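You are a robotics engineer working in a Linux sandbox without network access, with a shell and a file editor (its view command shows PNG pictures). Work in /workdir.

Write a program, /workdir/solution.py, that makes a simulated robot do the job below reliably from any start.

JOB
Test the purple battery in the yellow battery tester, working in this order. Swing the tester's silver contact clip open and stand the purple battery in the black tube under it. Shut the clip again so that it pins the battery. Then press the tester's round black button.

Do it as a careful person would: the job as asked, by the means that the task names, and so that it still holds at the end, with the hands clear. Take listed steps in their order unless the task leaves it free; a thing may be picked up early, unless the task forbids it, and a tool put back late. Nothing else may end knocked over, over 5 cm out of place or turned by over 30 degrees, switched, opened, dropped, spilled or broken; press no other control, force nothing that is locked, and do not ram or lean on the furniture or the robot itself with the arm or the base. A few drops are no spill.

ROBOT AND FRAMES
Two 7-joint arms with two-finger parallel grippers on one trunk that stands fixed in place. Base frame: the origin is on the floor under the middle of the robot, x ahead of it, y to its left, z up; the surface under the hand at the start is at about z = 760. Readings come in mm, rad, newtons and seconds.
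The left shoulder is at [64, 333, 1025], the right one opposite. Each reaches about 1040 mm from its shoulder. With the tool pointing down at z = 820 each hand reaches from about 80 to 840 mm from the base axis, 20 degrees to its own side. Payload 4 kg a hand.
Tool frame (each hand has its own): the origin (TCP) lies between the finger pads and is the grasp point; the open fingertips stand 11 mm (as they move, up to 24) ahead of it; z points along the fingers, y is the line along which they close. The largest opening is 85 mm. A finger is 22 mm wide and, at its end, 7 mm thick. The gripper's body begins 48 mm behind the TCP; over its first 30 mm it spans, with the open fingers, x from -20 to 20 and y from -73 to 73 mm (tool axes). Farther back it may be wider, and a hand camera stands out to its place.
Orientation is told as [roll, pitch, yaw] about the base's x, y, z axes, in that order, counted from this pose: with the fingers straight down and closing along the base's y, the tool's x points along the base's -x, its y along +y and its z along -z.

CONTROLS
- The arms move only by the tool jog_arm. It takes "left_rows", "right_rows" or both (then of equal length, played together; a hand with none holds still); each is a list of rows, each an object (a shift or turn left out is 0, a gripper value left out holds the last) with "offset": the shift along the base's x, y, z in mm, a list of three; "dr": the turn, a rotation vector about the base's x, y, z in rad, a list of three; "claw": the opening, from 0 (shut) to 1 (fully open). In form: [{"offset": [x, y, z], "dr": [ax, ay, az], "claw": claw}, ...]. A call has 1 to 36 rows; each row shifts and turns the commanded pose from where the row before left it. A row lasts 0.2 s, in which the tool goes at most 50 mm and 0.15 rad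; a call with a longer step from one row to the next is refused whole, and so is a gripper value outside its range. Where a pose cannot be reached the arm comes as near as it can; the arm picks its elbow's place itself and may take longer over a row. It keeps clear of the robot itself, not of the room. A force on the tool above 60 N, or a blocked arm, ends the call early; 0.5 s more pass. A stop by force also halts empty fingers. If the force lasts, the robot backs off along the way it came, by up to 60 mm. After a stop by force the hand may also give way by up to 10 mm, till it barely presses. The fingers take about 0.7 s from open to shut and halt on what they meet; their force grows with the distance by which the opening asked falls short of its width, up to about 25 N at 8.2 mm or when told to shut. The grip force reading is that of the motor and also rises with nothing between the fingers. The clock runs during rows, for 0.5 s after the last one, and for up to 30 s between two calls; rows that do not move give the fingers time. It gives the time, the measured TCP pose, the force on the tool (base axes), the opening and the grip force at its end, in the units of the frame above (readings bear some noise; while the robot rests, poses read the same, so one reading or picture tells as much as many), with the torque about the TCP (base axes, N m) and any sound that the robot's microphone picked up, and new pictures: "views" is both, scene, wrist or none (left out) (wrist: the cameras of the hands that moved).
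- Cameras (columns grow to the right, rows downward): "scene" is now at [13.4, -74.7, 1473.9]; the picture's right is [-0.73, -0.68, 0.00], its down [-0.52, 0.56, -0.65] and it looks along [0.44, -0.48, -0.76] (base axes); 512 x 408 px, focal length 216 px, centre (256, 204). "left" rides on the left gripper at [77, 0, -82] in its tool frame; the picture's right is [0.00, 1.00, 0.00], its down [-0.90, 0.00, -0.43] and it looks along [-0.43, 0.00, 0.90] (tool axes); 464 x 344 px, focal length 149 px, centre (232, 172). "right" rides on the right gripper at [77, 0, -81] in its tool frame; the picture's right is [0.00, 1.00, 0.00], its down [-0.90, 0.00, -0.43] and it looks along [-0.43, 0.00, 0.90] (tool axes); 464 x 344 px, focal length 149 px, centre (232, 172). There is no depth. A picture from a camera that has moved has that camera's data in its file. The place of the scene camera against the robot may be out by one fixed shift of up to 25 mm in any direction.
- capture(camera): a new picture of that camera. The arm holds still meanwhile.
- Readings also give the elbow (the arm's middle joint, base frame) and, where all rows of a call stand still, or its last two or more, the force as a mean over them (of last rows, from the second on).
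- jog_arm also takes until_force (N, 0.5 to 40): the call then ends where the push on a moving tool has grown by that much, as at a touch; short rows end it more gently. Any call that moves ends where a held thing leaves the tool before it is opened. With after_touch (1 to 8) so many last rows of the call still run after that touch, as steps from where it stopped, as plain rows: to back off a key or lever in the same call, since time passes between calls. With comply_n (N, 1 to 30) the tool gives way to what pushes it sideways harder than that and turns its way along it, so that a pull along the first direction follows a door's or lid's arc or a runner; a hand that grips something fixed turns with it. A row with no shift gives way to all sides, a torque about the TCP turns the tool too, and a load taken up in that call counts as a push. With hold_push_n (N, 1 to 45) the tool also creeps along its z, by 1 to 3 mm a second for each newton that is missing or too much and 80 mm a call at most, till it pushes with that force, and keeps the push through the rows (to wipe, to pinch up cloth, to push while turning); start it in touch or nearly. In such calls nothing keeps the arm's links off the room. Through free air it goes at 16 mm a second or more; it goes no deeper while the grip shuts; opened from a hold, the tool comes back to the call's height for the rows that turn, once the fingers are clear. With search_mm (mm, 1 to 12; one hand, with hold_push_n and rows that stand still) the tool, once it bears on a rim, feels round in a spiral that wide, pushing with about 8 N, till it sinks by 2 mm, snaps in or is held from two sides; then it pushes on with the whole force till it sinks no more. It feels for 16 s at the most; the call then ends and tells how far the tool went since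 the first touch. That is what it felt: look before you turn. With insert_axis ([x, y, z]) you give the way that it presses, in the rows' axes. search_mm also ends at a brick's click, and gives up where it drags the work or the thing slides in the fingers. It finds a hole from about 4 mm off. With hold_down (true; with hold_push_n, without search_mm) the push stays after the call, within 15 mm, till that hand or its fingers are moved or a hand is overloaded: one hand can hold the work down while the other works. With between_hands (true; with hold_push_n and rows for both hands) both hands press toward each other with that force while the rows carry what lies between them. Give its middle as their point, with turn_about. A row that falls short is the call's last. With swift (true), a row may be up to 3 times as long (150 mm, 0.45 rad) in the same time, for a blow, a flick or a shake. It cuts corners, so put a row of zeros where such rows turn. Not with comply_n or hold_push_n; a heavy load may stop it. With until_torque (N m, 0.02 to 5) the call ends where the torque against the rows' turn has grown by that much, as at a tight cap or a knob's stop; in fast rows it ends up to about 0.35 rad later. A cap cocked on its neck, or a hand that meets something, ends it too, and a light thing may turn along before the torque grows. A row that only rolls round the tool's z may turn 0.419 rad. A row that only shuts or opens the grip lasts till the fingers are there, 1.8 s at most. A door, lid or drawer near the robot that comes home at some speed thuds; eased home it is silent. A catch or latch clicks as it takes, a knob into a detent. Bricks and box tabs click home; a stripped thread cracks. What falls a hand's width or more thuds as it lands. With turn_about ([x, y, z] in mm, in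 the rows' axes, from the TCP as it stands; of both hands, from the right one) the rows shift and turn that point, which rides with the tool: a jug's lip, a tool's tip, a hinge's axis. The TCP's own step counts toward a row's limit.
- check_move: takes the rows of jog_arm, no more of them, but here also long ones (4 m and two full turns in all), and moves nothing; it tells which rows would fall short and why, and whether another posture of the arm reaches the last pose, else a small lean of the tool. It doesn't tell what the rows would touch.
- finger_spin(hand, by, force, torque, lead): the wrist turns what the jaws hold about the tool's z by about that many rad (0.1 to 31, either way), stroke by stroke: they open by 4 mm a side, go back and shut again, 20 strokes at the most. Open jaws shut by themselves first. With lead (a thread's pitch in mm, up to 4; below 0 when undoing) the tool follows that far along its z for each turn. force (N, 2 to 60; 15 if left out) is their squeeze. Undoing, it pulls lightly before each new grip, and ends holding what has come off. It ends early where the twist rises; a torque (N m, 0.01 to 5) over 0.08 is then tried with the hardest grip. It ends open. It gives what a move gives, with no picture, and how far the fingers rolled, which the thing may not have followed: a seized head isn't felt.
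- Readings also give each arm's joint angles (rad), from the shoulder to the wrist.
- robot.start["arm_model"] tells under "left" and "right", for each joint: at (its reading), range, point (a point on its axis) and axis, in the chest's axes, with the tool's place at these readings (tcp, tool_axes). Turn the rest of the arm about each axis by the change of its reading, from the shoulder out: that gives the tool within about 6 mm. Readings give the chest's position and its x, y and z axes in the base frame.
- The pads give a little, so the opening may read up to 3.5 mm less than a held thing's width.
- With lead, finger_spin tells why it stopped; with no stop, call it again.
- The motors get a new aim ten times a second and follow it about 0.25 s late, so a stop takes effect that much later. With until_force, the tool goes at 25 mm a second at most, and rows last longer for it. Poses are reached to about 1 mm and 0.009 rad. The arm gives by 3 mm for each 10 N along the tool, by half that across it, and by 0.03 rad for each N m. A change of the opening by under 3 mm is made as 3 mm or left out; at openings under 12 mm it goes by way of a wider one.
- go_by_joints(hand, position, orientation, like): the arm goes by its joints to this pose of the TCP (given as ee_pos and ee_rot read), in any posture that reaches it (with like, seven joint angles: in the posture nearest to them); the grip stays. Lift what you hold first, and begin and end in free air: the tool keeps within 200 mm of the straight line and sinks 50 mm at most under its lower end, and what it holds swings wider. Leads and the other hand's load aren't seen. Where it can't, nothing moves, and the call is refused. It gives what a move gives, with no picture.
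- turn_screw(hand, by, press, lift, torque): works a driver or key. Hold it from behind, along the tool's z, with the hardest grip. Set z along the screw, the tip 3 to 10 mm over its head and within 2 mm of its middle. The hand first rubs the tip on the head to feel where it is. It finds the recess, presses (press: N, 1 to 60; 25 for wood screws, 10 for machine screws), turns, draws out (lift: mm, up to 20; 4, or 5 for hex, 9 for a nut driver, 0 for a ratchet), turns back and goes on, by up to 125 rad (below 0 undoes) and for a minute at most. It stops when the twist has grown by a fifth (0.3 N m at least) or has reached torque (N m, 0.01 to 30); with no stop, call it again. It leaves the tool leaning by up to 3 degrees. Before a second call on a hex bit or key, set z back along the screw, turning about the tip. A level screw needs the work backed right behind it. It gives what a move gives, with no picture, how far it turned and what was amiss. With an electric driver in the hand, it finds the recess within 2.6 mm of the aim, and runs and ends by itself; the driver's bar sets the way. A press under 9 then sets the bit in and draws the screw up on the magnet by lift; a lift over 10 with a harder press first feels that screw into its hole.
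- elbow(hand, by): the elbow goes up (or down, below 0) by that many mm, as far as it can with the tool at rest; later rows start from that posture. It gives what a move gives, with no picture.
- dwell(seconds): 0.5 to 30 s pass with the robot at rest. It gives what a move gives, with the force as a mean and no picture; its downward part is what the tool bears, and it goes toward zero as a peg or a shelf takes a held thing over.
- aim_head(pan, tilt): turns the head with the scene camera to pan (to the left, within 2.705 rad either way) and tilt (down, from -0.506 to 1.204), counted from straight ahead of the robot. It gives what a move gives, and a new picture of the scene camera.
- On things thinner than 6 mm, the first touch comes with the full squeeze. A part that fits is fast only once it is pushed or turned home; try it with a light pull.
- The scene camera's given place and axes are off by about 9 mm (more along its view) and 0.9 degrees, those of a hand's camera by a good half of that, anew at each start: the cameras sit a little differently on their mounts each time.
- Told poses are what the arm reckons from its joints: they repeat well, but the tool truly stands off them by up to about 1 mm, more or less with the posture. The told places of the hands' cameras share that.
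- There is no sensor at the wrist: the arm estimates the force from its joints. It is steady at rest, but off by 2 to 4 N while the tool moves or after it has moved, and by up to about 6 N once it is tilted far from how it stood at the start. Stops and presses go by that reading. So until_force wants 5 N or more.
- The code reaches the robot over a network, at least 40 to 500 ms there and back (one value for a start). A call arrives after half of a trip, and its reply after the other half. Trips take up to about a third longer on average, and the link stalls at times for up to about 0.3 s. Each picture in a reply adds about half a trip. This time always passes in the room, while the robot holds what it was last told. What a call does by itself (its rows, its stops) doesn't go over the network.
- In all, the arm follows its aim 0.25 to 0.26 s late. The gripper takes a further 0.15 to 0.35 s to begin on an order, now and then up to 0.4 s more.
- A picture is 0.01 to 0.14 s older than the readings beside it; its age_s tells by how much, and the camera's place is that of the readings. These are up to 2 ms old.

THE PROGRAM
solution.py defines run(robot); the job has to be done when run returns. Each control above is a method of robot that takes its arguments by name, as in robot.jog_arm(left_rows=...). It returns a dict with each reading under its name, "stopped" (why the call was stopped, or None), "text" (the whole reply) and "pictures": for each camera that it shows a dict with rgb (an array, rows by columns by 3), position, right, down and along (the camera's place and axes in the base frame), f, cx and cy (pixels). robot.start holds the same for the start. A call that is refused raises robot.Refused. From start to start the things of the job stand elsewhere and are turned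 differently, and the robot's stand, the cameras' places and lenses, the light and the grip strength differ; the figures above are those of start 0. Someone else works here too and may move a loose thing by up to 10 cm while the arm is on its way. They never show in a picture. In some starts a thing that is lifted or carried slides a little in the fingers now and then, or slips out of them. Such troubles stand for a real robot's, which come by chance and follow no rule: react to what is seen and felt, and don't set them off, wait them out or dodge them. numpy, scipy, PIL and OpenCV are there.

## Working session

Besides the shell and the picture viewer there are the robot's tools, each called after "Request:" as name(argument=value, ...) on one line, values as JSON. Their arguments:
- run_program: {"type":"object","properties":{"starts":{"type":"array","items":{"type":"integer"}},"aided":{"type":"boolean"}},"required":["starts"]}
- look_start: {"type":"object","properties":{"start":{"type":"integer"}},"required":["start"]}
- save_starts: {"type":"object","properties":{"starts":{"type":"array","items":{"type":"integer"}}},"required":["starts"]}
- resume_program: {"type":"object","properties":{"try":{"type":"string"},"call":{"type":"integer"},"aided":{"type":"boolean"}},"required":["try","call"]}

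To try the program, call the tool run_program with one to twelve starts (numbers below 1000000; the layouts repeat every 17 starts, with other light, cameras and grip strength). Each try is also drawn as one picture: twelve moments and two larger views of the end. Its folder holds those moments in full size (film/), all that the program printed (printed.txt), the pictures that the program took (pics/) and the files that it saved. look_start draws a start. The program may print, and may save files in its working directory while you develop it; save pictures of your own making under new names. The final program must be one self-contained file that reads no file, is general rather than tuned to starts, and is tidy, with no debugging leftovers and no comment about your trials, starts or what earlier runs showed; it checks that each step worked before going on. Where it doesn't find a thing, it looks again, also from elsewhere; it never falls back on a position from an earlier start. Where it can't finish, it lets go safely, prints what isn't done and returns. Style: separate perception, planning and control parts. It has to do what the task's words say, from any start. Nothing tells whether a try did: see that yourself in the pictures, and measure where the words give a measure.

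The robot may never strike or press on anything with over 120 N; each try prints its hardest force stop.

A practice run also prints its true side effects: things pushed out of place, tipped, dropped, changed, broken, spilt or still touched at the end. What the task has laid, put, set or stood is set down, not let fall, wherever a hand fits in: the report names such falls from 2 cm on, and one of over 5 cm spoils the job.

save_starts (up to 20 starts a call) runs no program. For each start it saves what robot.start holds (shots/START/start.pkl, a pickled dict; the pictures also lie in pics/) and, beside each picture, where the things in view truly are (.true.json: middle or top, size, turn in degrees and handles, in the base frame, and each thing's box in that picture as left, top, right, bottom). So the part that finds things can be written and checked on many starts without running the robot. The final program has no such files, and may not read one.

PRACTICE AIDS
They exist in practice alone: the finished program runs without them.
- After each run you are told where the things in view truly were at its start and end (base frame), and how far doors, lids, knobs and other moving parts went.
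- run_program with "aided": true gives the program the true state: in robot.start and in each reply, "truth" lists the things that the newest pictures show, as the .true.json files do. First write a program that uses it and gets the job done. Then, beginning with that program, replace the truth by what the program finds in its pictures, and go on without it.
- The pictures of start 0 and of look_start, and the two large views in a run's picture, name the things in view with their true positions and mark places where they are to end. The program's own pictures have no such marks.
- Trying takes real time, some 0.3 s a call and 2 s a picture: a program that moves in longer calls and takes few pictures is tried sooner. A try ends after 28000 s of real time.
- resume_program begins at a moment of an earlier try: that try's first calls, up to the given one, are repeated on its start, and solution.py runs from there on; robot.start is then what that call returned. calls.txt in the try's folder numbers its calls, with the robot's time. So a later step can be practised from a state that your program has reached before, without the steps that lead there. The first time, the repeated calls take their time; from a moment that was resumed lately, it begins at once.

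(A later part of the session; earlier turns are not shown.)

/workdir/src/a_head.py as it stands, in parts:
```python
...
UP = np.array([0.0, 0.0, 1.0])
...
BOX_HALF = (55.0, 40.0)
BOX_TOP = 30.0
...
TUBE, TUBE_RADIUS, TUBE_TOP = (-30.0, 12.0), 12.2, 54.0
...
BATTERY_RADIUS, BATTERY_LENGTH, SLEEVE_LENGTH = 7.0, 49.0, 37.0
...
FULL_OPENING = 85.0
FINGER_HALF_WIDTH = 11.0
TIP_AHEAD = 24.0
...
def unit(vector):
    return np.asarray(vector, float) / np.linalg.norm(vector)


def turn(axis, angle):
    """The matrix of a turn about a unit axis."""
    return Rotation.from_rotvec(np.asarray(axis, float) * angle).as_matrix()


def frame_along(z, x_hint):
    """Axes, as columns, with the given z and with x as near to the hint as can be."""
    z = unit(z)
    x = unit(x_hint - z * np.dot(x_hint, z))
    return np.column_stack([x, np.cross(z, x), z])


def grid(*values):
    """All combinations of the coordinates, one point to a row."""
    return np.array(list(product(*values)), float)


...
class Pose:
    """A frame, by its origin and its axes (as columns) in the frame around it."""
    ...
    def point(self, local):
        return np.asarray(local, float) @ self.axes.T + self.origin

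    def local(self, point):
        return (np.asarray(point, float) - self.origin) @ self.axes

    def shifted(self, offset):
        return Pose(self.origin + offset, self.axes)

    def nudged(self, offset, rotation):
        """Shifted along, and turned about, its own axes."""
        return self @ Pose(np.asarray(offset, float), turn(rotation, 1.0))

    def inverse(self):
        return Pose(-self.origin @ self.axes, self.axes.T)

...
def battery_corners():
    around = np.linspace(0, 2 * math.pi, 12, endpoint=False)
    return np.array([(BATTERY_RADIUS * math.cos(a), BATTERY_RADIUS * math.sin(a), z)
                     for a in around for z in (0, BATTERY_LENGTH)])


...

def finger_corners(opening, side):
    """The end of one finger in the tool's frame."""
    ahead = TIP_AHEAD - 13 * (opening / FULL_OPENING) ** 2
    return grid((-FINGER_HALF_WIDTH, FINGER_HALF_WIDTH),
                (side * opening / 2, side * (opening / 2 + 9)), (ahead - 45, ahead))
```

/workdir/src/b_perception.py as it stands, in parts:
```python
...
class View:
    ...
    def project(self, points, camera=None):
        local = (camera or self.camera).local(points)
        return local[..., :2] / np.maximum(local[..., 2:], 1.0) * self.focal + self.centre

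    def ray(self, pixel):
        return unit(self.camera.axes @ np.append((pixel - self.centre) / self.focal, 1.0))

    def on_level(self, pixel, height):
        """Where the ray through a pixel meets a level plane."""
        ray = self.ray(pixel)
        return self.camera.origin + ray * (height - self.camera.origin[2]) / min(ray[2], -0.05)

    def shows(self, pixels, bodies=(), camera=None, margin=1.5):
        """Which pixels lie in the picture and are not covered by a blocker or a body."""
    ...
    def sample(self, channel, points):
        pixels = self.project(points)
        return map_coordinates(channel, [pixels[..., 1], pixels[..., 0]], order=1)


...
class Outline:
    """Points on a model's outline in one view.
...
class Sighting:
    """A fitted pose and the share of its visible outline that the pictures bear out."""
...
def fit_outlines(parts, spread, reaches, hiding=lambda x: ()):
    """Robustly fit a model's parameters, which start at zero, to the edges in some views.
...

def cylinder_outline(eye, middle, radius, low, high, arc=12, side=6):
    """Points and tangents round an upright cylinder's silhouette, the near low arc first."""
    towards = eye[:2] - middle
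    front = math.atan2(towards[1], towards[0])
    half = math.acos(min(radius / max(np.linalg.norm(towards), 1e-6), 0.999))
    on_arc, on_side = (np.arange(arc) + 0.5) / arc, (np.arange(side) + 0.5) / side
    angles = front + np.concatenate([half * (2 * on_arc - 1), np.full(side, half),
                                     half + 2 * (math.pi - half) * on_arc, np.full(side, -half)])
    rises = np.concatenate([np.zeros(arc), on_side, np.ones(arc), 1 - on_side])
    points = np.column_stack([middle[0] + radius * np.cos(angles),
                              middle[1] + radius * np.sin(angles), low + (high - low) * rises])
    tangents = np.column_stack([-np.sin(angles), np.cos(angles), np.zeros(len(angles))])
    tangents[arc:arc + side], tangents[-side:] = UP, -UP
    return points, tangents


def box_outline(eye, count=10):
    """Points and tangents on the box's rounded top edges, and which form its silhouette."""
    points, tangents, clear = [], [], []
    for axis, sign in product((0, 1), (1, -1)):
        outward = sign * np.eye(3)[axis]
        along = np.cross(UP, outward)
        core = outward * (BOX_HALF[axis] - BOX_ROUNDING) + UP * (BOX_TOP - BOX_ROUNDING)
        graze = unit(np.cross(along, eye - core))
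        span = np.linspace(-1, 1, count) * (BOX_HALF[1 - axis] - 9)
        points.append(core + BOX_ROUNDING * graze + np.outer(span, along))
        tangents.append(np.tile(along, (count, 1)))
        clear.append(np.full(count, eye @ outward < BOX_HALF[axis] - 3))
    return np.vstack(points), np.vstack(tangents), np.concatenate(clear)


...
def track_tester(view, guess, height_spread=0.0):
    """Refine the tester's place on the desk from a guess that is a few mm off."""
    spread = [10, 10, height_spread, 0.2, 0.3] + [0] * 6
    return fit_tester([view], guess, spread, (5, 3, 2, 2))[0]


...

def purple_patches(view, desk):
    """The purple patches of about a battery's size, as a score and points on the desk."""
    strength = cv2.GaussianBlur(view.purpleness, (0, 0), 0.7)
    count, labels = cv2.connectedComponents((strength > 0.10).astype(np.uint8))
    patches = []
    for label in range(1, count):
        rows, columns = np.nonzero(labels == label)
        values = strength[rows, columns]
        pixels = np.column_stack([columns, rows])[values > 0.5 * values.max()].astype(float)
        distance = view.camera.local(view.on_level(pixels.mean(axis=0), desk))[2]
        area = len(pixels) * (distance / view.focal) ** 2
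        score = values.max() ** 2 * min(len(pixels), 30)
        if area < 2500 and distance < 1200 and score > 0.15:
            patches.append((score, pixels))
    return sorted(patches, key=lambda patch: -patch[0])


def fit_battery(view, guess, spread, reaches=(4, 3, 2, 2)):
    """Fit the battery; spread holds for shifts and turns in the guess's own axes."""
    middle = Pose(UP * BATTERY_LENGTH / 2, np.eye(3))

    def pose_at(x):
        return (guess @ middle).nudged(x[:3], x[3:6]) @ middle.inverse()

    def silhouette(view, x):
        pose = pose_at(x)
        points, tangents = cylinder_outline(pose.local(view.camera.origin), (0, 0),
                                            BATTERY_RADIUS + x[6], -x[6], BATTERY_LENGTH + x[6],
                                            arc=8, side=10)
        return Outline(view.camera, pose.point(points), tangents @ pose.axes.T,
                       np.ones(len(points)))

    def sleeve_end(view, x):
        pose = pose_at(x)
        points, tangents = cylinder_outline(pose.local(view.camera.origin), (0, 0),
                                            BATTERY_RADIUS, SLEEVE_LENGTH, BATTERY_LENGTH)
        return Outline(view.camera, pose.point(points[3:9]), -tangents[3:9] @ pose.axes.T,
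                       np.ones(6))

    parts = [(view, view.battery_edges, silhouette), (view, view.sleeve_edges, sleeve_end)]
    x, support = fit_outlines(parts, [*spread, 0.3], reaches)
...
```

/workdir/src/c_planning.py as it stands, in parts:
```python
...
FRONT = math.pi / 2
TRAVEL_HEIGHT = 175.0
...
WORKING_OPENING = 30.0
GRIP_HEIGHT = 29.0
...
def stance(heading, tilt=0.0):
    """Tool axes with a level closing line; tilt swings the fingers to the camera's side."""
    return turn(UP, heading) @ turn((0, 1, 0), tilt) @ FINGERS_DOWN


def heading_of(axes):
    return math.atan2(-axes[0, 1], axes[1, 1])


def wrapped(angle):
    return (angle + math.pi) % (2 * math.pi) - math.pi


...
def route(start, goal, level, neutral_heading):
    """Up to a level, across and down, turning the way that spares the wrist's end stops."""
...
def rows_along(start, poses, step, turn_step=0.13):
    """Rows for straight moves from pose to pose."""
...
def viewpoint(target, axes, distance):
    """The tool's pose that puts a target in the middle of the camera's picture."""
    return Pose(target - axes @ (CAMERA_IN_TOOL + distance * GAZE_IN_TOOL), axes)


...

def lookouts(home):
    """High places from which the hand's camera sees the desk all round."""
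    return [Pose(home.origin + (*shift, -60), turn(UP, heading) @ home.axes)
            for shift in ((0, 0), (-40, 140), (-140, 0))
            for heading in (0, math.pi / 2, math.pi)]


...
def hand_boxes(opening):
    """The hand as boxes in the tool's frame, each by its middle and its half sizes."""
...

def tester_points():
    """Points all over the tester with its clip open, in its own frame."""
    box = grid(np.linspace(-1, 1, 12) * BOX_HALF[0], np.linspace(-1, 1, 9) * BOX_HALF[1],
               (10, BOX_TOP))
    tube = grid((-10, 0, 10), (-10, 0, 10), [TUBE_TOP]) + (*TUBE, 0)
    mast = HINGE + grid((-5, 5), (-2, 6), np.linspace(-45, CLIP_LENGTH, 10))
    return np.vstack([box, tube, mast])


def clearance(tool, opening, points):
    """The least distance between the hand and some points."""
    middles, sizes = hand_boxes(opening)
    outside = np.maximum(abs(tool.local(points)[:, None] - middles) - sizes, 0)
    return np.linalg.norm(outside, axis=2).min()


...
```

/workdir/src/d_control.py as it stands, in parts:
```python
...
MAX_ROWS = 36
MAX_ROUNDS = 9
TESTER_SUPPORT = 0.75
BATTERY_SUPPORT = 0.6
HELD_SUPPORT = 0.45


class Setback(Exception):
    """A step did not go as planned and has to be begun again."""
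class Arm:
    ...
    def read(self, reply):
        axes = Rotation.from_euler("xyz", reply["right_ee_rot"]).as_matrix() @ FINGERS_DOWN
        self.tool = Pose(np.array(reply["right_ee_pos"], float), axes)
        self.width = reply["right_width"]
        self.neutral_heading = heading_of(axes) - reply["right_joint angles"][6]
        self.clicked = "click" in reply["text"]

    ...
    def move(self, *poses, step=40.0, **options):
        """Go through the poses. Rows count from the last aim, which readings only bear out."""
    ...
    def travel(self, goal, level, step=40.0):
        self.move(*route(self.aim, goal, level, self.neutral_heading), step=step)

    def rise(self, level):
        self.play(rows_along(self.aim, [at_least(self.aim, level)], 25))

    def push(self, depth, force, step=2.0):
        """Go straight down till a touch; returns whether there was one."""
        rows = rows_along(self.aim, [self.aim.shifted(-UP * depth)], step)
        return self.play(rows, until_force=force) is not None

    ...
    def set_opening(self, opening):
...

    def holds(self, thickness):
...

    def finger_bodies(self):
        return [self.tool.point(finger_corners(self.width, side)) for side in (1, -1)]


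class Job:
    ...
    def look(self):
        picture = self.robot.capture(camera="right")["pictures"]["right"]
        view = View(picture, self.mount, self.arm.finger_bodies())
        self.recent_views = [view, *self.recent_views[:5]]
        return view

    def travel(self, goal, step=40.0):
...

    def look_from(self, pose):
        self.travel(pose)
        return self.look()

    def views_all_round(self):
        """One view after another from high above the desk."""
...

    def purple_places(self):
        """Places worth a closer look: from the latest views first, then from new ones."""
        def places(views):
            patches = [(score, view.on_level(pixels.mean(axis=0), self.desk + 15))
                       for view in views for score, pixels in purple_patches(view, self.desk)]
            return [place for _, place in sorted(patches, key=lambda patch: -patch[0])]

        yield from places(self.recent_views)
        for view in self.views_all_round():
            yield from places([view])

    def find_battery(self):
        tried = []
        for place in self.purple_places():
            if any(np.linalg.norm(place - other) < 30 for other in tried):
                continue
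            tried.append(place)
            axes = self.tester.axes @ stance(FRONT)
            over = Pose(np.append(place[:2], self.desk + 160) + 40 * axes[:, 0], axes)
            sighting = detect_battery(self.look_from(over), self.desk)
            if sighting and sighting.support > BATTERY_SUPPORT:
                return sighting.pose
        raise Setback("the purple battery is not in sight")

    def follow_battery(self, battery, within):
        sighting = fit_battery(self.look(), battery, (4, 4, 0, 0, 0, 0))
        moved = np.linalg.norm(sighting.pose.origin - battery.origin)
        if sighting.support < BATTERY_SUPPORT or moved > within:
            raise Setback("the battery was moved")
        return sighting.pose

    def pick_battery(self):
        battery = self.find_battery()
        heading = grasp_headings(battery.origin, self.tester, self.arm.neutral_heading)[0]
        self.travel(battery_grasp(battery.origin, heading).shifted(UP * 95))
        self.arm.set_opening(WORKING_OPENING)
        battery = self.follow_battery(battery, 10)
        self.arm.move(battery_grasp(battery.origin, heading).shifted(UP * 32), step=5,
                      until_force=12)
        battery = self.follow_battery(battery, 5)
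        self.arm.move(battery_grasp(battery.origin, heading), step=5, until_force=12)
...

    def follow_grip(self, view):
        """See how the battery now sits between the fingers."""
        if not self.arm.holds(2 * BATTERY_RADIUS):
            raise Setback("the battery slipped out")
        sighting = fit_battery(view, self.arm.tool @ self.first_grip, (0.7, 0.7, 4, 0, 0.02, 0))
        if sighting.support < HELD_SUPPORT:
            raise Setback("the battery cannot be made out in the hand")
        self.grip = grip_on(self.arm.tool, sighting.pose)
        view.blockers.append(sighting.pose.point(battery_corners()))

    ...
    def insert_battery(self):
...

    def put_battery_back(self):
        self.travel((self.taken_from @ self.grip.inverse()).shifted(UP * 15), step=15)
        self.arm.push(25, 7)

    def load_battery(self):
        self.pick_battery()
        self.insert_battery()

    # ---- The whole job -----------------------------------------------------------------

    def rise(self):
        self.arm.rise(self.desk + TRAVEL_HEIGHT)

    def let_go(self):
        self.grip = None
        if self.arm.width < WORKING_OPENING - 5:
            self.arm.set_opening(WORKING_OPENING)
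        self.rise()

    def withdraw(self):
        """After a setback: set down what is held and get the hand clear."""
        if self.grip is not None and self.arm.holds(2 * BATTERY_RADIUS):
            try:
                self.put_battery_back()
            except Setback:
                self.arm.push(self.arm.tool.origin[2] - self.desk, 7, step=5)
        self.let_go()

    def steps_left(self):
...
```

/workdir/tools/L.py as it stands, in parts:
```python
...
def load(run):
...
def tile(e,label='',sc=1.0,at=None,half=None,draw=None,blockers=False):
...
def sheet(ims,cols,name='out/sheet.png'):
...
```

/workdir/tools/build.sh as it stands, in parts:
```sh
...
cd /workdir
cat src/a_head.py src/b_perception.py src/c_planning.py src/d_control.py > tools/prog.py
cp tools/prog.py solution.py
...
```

View /workdir/out/sheet.png

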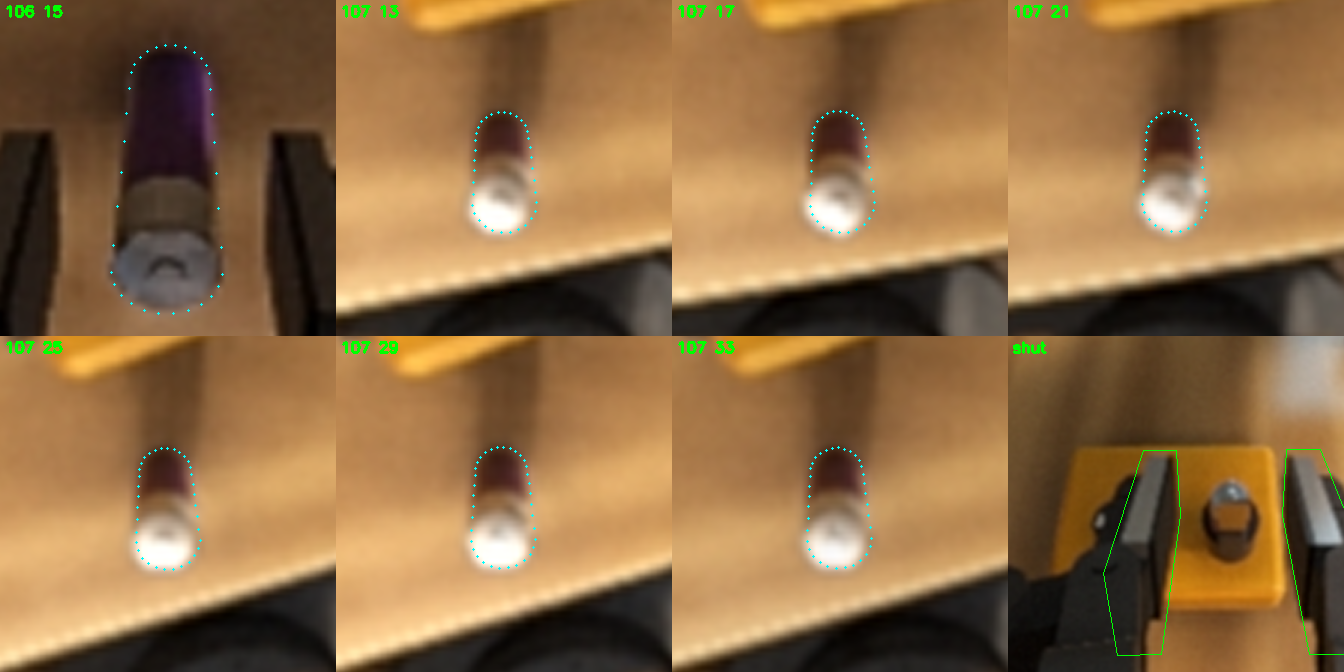

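```bash
cd /workdir && cp -r src src_v1 && python - <<'E'
p='src/a_head.py'; s=open(p).read()
a=s.index('def finger_corners')
s=s[:a]+'''def tip_ahead(opening):
    return TIP_AHEAD - 13 * (opening / FULL_OPENING) ** 2


def finger_bodies(opening):
    """The fingers and their links as convex bodies in the tool's frame."""
    inner, tip = opening / 2, tip_ahead(opening)
    finger = np.vstack([grid((-11, 11), (inner, inner + 9), [tip]),
                        grid((-12, 12), (inner, inner + 19), (tip - 18, tip - 45))])
    links = np.vstack([grid((-20, 20), (inner, inner + 30), [tip - 45]),
                       grid((-20, 20), (5, 75), [-70])])
    return [body * (1, side, 1) for body in (finger, links) for side in (1, -1)]


def standing_at(foot, facing):
    """An upright battery with its x along a level direction."""
    return Pose(np.asarray(foot, float), frame_along(UP, np.asarray(facing, float)))


def lying_at(place, axis):
    """A battery on its side with its middle over a place and its x up."""
    return Pose(place + UP * BATTERY_RADIUS - axis * BATTERY_LENGTH / 2, frame_along(axis, UP))


def is_upright(battery):
    return battery.axes[2, 2] > 0.7


def level_direction(angle):
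    return np.array([math.cos(angle), math.sin(angle), 0.0])
'''
open(p,'w').write(s)

p='src/b_perception.py'; s=open(p).read()
s=s.replace('''    def ray(self, pixel):
        return unit(self.camera.axes @ np.append((pixel - self.centre) / self.focal, 1.0))

    def on_level(self, pixel, height):
        """Where the ray through a pixel meets a level plane."""
        ray = self.ray(pixel)
        return self.camera.origin + ray * (height - self.camera.origin[2]) / min(ray[2], -0.05)
''','''    def on_level(self, pixels, height):
        """Where the rays through some pixels meet a level plane."""
        rays = np.column_stack([pixels - self.centre, np.full(len(pixels), self.focal)])
        rays = rays @ self.camera.axes.T / self.focal
        drop = height - self.camera.origin[2]
        return self.camera.origin + rays * drop / np.minimum(rays[:, 2:], -0.05)
''')
a=s.index('def cylinder_outline'); b=s.index('def box_outline')
s=s[:a]+'''def facing_arc(eye, middle, radius):
    """The direction from an upright cylinder to the eye, and half the arc that it sees."""
    towards = eye[:2] - middle
    half = math.acos(min(radius / max(np.linalg.norm(towards), 1e-6), 0.999))
    return math.atan2(towards[1], towards[0]), half


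def arc_outline(middle, radius, height, start, sweep, count):
    angles = start + sweep * (np.arange(count) + 0.5) / count
    outward = np.column_stack([np.cos(angles), np.sin(angles), np.zeros(count)])
    return (*middle, height) + radius * outward, np.sign(sweep) * np.cross(UP, outward)


def cylinder_outline(eye, middle, radius, low, high, arc=12, side=6):
    """Points and tangents round the silhouette of an upright cylinder."""
    front, half = facing_arc(eye, middle, radius)
    low_sweep = 2 * half - 2 * math.pi * (eye[2] < low)
    high_sweep = 2 * math.pi * (eye[2] > high) - 2 * half
    pieces = [arc_outline(middle, radius, low, front - half, low_sweep, arc),
              arc_outline(middle, radius, high, front + half, high_sweep, arc)]
    heights = low + (high - low) * (np.arange(side) + 0.5) / side
    for sign in (1, -1):
        base = (*middle, 0) + radius * level_direction(front + sign * half)
        pieces.append((base + np.outer(heights, UP), np.tile(sign * UP, (side, 1))))
    return [np.vstack(piece) for piece in zip(*pieces)]


'''+s[b:]
a=s.index('def purple_patches')
s=s[:a]+'''def purple_patches(view, desk):
    """The purple patches of about a battery's size, as a score and pixels, the best first."""
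    strength = cv2.GaussianBlur(view.purpleness, (0, 0), 0.7)
    count, labels = cv2.connectedComponents((strength > 0.10).astype(np.uint8))
    patches = []
    for label in range(1, count):
        rows, columns = np.nonzero(labels == label)
        values = strength[rows, columns]
        pixels = np.column_stack([columns, rows])[values > 0.5 * values.max()]
        distance = view.camera.local(view.on_level(pixels, desk))[:, 2].mean()
        area = len(pixels) * (distance / view.focal) ** 2
        score = values.max() ** 2 * min(len(pixels), 30)
        if area < 2500 and distance < 1200 and score > 0.15:
            patches.append((score, pixels))
    return sorted(patches, key=lambda patch: -patch[0])


def fit_battery(view, guess, spread, reaches=(4, 3, 2, 2)):
    """Fit the battery; spread holds for shifts and turns in the guess's own axes."""
    middle = Pose(UP * BATTERY_LENGTH / 2, np.eye(3))

    def pose_at(x):
        return (guess @ middle).nudged(x[:3], x[3:6]) @ middle.inverse()

    def placed(pose, points, tangents):
        return Outline(view.camera, pose.point(points), tangents @ pose.axes.T,
                       np.ones(len(points)))

    def silhouette(view, x):
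        pose, swell = pose_at(x), x[6]
        return placed(pose, *cylinder_outline(pose.local(view.camera.origin), (0, 0),
                                              BATTERY_RADIUS + swell, -swell,
                                              BATTERY_LENGTH + swell, arc=8, side=10))

    def sleeve_end(view, x):
        pose = pose_at(x)
        front, half = facing_arc(pose.local(view.camera.origin), (0, 0), BATTERY_RADIUS)
        return placed(pose, *arc_outline((0, 0), BATTERY_RADIUS, SLEEVE_LENGTH,
                                         front + half / 2, -half, 6))

    parts = [(view, view.battery_edges, silhouette), (view, view.sleeve_edges, sleeve_end)]
    x, support = fit_outlines(parts, [*spread, 0.3], reaches)
    sleeve = pose_at(x).point(grid((-3, 0, 3), (-3, 0, 3), np.linspace(4, 24, 6)))
    lacks_green = view.sample(view.sleeve_edges / (view.rgb.max(axis=2) + 25), sleeve)
    return Sighting(pose_at(x),
                    np.average(support, weights=(3, 1)) * (np.percentile(lacks_green, 70) > 0.07))


def track_battery(view, guess):
    """Refine the place of a battery that stands or lies on a level surface."""
    spread = (4, 4, 0, 0, 0, 0) if is_upright(guess) else (0, 4, 4, 0.15, 0, 0)
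    return fit_battery(view, guess, spread)


def detect_battery(view, tester):
    """Search a close view for the battery, standing or lying on the desk or on the tester."""
    desk = tester.origin[2]
    guesses = []
    for (_, pixels), level in product(purple_patches(view, desk)[:3], (desk, desk + BOX_TOP)):
        foot = view.on_level(pixels, level + 0.45 * SLEEVE_LENGTH).mean(axis=0)
        sleeve = view.on_level(pixels, level + BATTERY_RADIUS)
        middle = sleeve.mean(axis=0)
        if level > desk and (abs(tester.local(middle)[:2]) > BOX_HALF).any():
            continue
        guesses.append(standing_at((*foot[:2], level), (1, 0, 0)))
        along = np.linalg.eigh((sleeve - middle).T @ (sleeve - middle))[1][:, -1]
        for axis in (along, -along):
            place = middle + axis * (BATTERY_LENGTH - SLEEVE_LENGTH) / 2 - UP * BATTERY_RADIUS
            guesses.append(lying_at(place, axis))
    fits = [track_battery(view, guess) for guess in guesses if abs(guess.axes[2]).max() > 0.99]
    return max(fits, key=lambda fit: fit.support, default=Sighting(None, 0.0))


def clutter_points(view, battery, tester):
    """Points at a low thing's height wherever the desk near the battery shows another colour."""
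    span = np.arange(-240, 241, 8)
    points = grid(span, span, [30]) + (*battery.origin[:2], tester.origin[2])
    known = [battery.point(battery_corners()), tester.point(tester_points())]
    points = points[view.shows(view.project(points), known, margin=3)
                    & (view.camera.local(points)[:, 2] > 20)]
    colour = view.sample(view.yellowness, points)
    return points[abs(colour - np.median(colour)) > 0.25] + 20 * UP
'''
open(p,'w').write(s)

p='src/c_planning.py'; s=open(p).read()
a=s.index('def tester_points'); b=s.index('def clearance')
tp=s[a:b]; s=s[:a]+s[b:]
h=open('src/a_head.py').read().replace('def tip_ahead',tp+'def tip_ahead'); open('src/a_head.py','w').write(h)
a=s.index('def clearance')
s=s[:a]+'''def hand_distances(tool, opening, points):
    """How far each point is from the hand."""
    middles, sizes = hand_boxes(opening)
    outside = np.maximum(abs(tool.local(points)[:, None] - middles) - sizes, 0)
    return np.linalg.norm(outside, axis=2).min(axis=1)


@dataclass(frozen=True)
class Grasp:
    """The tool's pose in the battery's frame, and the width of what the jaws then hold."""

    tool: Pose
    thickness: float = 2 * BATTERY_RADIUS

    @property
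    def opening(self):
        return self.thickness + 16


def slanted_grasp(slant=math.radians(50)):
    """Nip a lying battery's cap end, so that the hand can turn it upright into the tube."""
    axes = frame_along((-math.cos(slant), 0, -math.sin(slant)), np.eye(3)[0])
    corner = np.array([2 - BATTERY_RADIUS, 0, 41.5])
    return Grasp(Pose(corner - axes @ (-FINGER_HALF_WIDTH, 0, TIP_AHEAD), axes))


def flat_grasps():
    """Ways to take a lying battery from straight above: across it, or by its two ends."""
    across = [((0, 0, 1), (0, along), 2 * BATTERY_RADIUS) for along in (25, 12, 38)]
    by_ends = [((0, 1, 0), (aside, 25), BATTERY_LENGTH + 1) for aside in (-7, 7)]
    return [Grasp(Pose(np.array([2.5 - BATTERY_RADIUS + tip_ahead(thickness), *place]),
                       frame_along((-1, 0, 0), side * np.array(facing, float))), thickness)
            for facing, place, thickness in across + by_ends for side in (1, -1)]


UPRIGHT_GRASP = Grasp(Pose(UP * (GRIP_HEIGHT + TIP_AHEAD), frame_along(-UP, np.eye(3)[0])))
SLANTED_GRASP = slanted_grasp()


@dataclass(frozen=True)
class Surroundings:
    """What limits the hand near the battery: the tester, other things and the wrist."""

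    tester: Pose
    clutter: np.ndarray
    neutral_heading: float

    def room(self, battery, grasp):
        points = self.tester.point(tester_points())
        return hand_distances(battery @ grasp.tool, grasp.opening, points).min()

    def crowding(self, battery, grasp):
        near = hand_distances(battery @ grasp.tool, grasp.opening, self.clutter) < 8
        return min(near.sum(), 40) / 4

    def wrist_strain(self, battery, grasp):
        twist = wrapped(heading_of(battery.axes @ grasp.tool.axes) - self.neutral_heading)
        return 30 * max(abs(twist) - 2.5, 0)

    def cost(self, battery, grasp):
        room = self.room(battery, grasp)
        return (20 * (room < 1) - min(room, 15) + self.crowding(battery, grasp)
                + self.wrist_strain(battery, grasp))

    def facings(self, battery):
        """A standing battery's frame turned all ways, the best one to grasp first."""
        front = -self.tester.axes[:, 1]
        turned = [standing_at(battery.origin, turn(UP, angle) @ front)
                  for angle in np.radians(np.arange(0, 360, 10))]
        return sorted(turned, key=lambda pose: self.cost(pose, UPRIGHT_GRASP)
                      + np.linalg.norm(pose.axes[:, 0] - front))

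    def beds(self, battery):
        """Places to lay the battery from which the slanted grasp has room, the best first."""
        middle = self.tester.local(battery.point(UP * BATTERY_LENGTH / 2)) * (1, 1, 0)
        spots = [spot for spot in (middle, (0, 110, 0), (0, -110, 0))
                 if (np.abs(spot[:2]) - BOX_HALF).max() > 35]
        beds = [self.tester @ lying_at(np.array(spot, float), level_direction(angle))
                for spot in spots for angle in np.radians(np.arange(0, 360, 30))]
        return sorted(beds, key=lambda bed: self.cost(bed, SLANTED_GRASP)
                      + np.linalg.norm(bed.origin - battery.origin) / 100)


def grip_on(tool, battery):
    """The held battery in the tool's frame; the jaws centre it on their closing line."""
    held = tool.inverse() @ battery
    off_centre = held.point(UP * BATTERY_LENGTH / 2)[1]
    return held.shifted((0, -off_centre, 0))


def over_tube(tester, grip, height):
    """The tool's pose that holds the battery upright with its foot over the tube."""
    return tester @ standing_at((*TUBE, height), (0, -1, 0)) @ grip.inverse()
'''
s=s.replace('''def lookouts(home):''','''def battery_viewpoint(place, heading):
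    return viewpoint(place, stance(heading), 255).nudged((10, 0, 0), np.zeros(3))


def lookouts(home):''')
open(p,'w').write(s)

p='src/d_control.py'; s=open(p).read()
s=s.replace('''    def finger_bodies(self):
        return [self.tool.point(finger_corners(self.width, side)) for side in (1, -1)]
''','''    def bodies(self):
        return [self.tool.point(body) for body in finger_bodies(self.width)]
''').replace("self.arm.finger_bodies()","self.arm.bodies()")
s=s.replace('''    def rise(self, level):''','''    def reaches(self, goal, level):
        rows = rows_along(self.aim, route(self.aim, goal, level, self.neutral_heading), 150, 0.5)
        return "fall short" not in self.robot.check_move(right_rows=rows)["text"]

    def rise(self, level):''')
a=s.index('    def purple_places'); b=s.index('    def follow_grip')
s=s[:a]+'''    def purple_places(self):
        """Places worth a closer look: from the latest views first, then from new ones."""
        def places(views):
            patches = [(score, view.on_level(pixels, self.desk + 15).mean(axis=0))
                       for view in views for score, pixels in purple_patches(view, self.desk)]
            return [place for _, place in sorted(patches, key=lambda patch: -patch[0])]

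        yield from places(self.recent_views)
        for view in self.views_all_round():
            yield from places([view])

    def find_battery(self):
        """Look at each purple place, from several sides since the sleeve may be in shade."""
        tried = []
        for place in self.purple_places():
            if any(np.linalg.norm(place - other) < 30 for other in tried):
                continue
            tried.append(place)
            for swing in (0, 2.0, -0.9):
                pose = battery_viewpoint(place, heading_of(self.tester.axes) + FRONT + swing)
                if not self.reaches(pose):
                    continue
                view = self.look_from(pose)
                sighting = detect_battery(view, self.tester)
                if sighting.support > FOUND_SUPPORT:
                    return sighting.pose, clutter_points(view, sighting.pose, self.tester)
        raise Setback("the purple battery is not in sight")

    def follow_battery(self, battery, leeway):
        sighting = track_battery(self.look(), battery)
        moved = np.linalg.norm(sighting.pose.origin - battery.origin)
        if sighting.support < FOLLOWED_SUPPORT or moved > leeway:
            raise Setback("the battery is no longer seen where it was")
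        return sighting.pose

    def take(self, battery, grasp):
        self.travel((battery @ grasp.tool).shifted(UP * 95))
        self.arm.set_opening(grasp.opening)
        for leeway, height in ((10, 32), (5, 0)):
            battery = self.follow_battery(battery, leeway)
            self.arm.move((battery @ grasp.tool).shifted(UP * height), step=5, until_force=12)
        battery = self.follow_battery(battery, 3)
        self.arm.set_opening(0)
        if not self.arm.holds(grasp.thickness):
            raise Setback("the fingers missed the battery")
        self.taken_from = battery
        self.first_grip = self.grip = grip_on(self.arm.tool, battery)

    def set_down(self, place):
        self.travel((place @ self.grip.inverse()).shifted(UP * 15), step=20)
        if not self.arm.push(25, 7):
            raise Setback("there is nothing to set the battery on")
        self.let_go()

'''+s[b:]
a=s.index('    def put_battery_back'); b=s.index('    # ---- The whole job')
s=s[:a]+'''    def load_battery(self):
        battery, clutter = self.find_battery()
        around = Surroundings(self.tester, clutter, self.arm.neutral_heading)
        if is_upright(battery):
            self.take(self.first_in_reach(around.facings(battery), UPRIGHT_GRASP), UPRIGHT_GRASP)
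            self.insert_battery()
            return
        bed = self.first_in_reach(around.beds(battery), SLANTED_GRASP)
        if (around.cost(battery, SLANTED_GRASP) < around.cost(bed, SLANTED_GRASP) + 2
                and self.reaches(battery @ SLANTED_GRASP.tool)):
            self.take(battery, SLANTED_GRASP)
            self.insert_battery()
        else:
            self.take(battery, min(flat_grasps(), key=lambda grasp: around.cost(battery, grasp)
                                   + around.wrist_strain(bed, grasp)))
            self.set_down(bed)

    def first_in_reach(self, batteries, grasp):
        for battery in batteries:
            if self.reaches(battery @ grasp.tool):
                return battery
        raise Setback("the battery is out of reach")

'''+s[b:]
s=s.replace('''        if self.grip is not None and self.arm.holds(2 * BATTERY_RADIUS):
            try:
                self.put_battery_back()
''','''        if self.grip is not None and self.arm.width > BATTERY_RADIUS:
            try:
                self.set_down(self.taken_from)
''')
s=s.replace('''        if self.arm.width < WORKING_OPENING - 5:
            self.arm.set_opening(WORKING_OPENING)
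''','''        self.arm.set_opening(min(max(self.arm.width + 12, WORKING_OPENING), FULL_OPENING))
''')
s=s.replace('''    def look_from(self, pose):''','''    def reaches(self, goal):
        return self.arm.reaches(goal, self.desk + TRAVEL_HEIGHT)

    def look_from(self, pose):''')
s=s.replace("BATTERY_SUPPORT = 0.6\nHELD_SUPPORT = 0.45\n","FOUND_SUPPORT = 0.65\nFOLLOWED_SUPPORT = 0.4\n").replace("HELD_SUPPORT","FOLLOWED_SUPPORT").replace("MAX_ROUNDS = 9","MAX_ROUNDS = 12")
open(p,'w').write(s)
p='tools/L.py'; s=open(p).read().replace('.finger_bodies()','.bodies()'); open(p,'w').write(s)
E
tools/build.sh dev; export OMP_NUM_THREADS=1 OPENBLAS_NUM_THREADS=1; cat > tools/t4.py <<'E'
import sys,re;sys.path.insert(0,'/workdir/tools')
from L import *
rng=np.random.default_rng(0)
true=[];false=[];det=[];wrong=[];tsup={};held=[]
for d in sorted(sum((glob.glob(f'/workdir/runs/{a}*') for a in sys.argv[1:]),[])):
    L,C=load(d); n=int(d.split('start')[-1])%17
    s=pickle.load(open(f'/workdir/shots/{n}/start.pkl','rb'))
    fb=[e for e in L if 'follow_battery' in e['tag']]
    G=standing_at((*fb[-1]['tool'][0][:2],fb[-1]['desk']),(1,0,0)); g0=None
    for i,e in enumerate(L):
        v=view(e); t=e['tag']
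        if 'follow_battery' in t:
            true.append((track_battery(v,G).support,d[-8:],i))
            for k in range(4):
                a=rng.uniform(0,6.3); false.append(track_battery(v,G.shifted(level_direction(a)*rng.uniform(16,50))).support)
        if 'find_battery' in t:
            T=Pose(*e['tester']); f=detect_battery(v,T); det.append((f.support,bool(f.pose and is_upright(f.pose)),f.pose and round(float(np.linalg.norm(f.pose.origin-G.origin)),1)))
        if 'look_at' in t and i>len(L)-12:
            f=detect_battery(v,Pose(*e['tester'])); wrong.append((f.support,d[-8:],i,f.pose and Pose(*e['tester']).local(f.pose.origin).round()))
        if 'approach' in t or 'line_up' in t:
            if e['grip']:
                g0=g0 or e['grip']; f=fit_battery(v,Pose(*e['tool'])@Pose(*g0),(.7,.7,4,0,.02,0)); held.append(f.support); v.blockers.append(f.pose.point(battery_corners()))
            tsup.setdefault(t.split('/')[0][:4],[]).append(track_tester(v,Pose(*e['tester'])).support)
print('true',[(round(a,2),b,c) for a,b,c in sorted(true)[:5]]); print('false',np.sort(false)[-6:],len(false))
print('det',sorted(det,key=lambda x:x[0])[:4],'max err',max(x[2] for x in det),all(x[1] for x in det)); print('wrong',[(round(w[0],2),*w[1:]) for w in sorted(wrong,key=lambda x:-x[0])[:5]])
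print('held',np.sort(held)[:5]); print({k:np.sort(v)[:4] for k,v in tsup.items()})
E
python tools/t4.py 011 012 013 2>&1 | sed 's/np.float64//g'; python - <<'E'
import sys;sys.path.insert(0,'tools')
from L import *
L,C=load('013_start107')
sheet([tile(L[i],str(i),1,blockers=True) for i in (11,40,len(L)-1)],3)
E
```

```text
true [((0.42), 'start107', 17), ((0.48), 'start107', 21), ((0.54), 'start107', 25), ((0.54), 'start107', 29), ((0.54), 'start107', 33)]
false [0.   0.12 0.23 0.23 0.35 0.38] 300
det [((0.8125), True, 1.1), ((0.8333333333333334), True, 0.2), ((0.8541666666666667), True, 1.6), ((0.8958333333333334), True, 2.5)] max err 2.5 True
wrong [((0.73), '_start16', 25, array([ -1., 464.,   7.])), ((0.69), '_start13', 33, array([ 26., 311.,   7.])), ((0.65), '_start11', 33, array([-40.,  48.,  37.])), ((0.62), '_start13', 25, array([ 27., 341.,   7.])), ((0.6), '1_start3', 33, array([-40.,  50.,  37.]))]
held [0.53 0.53 0.53 0.55 0.56]
{'open': array([0.93, 0.94, 0.95, 0.95]), 'load': array([0.94, 0.95, 0.96, 0.96]), 'shut': array([0.79, 0.82, 0.84, 0.86]), 'pres': array([0.89, 0.89, 0.93, 0.94])}
```

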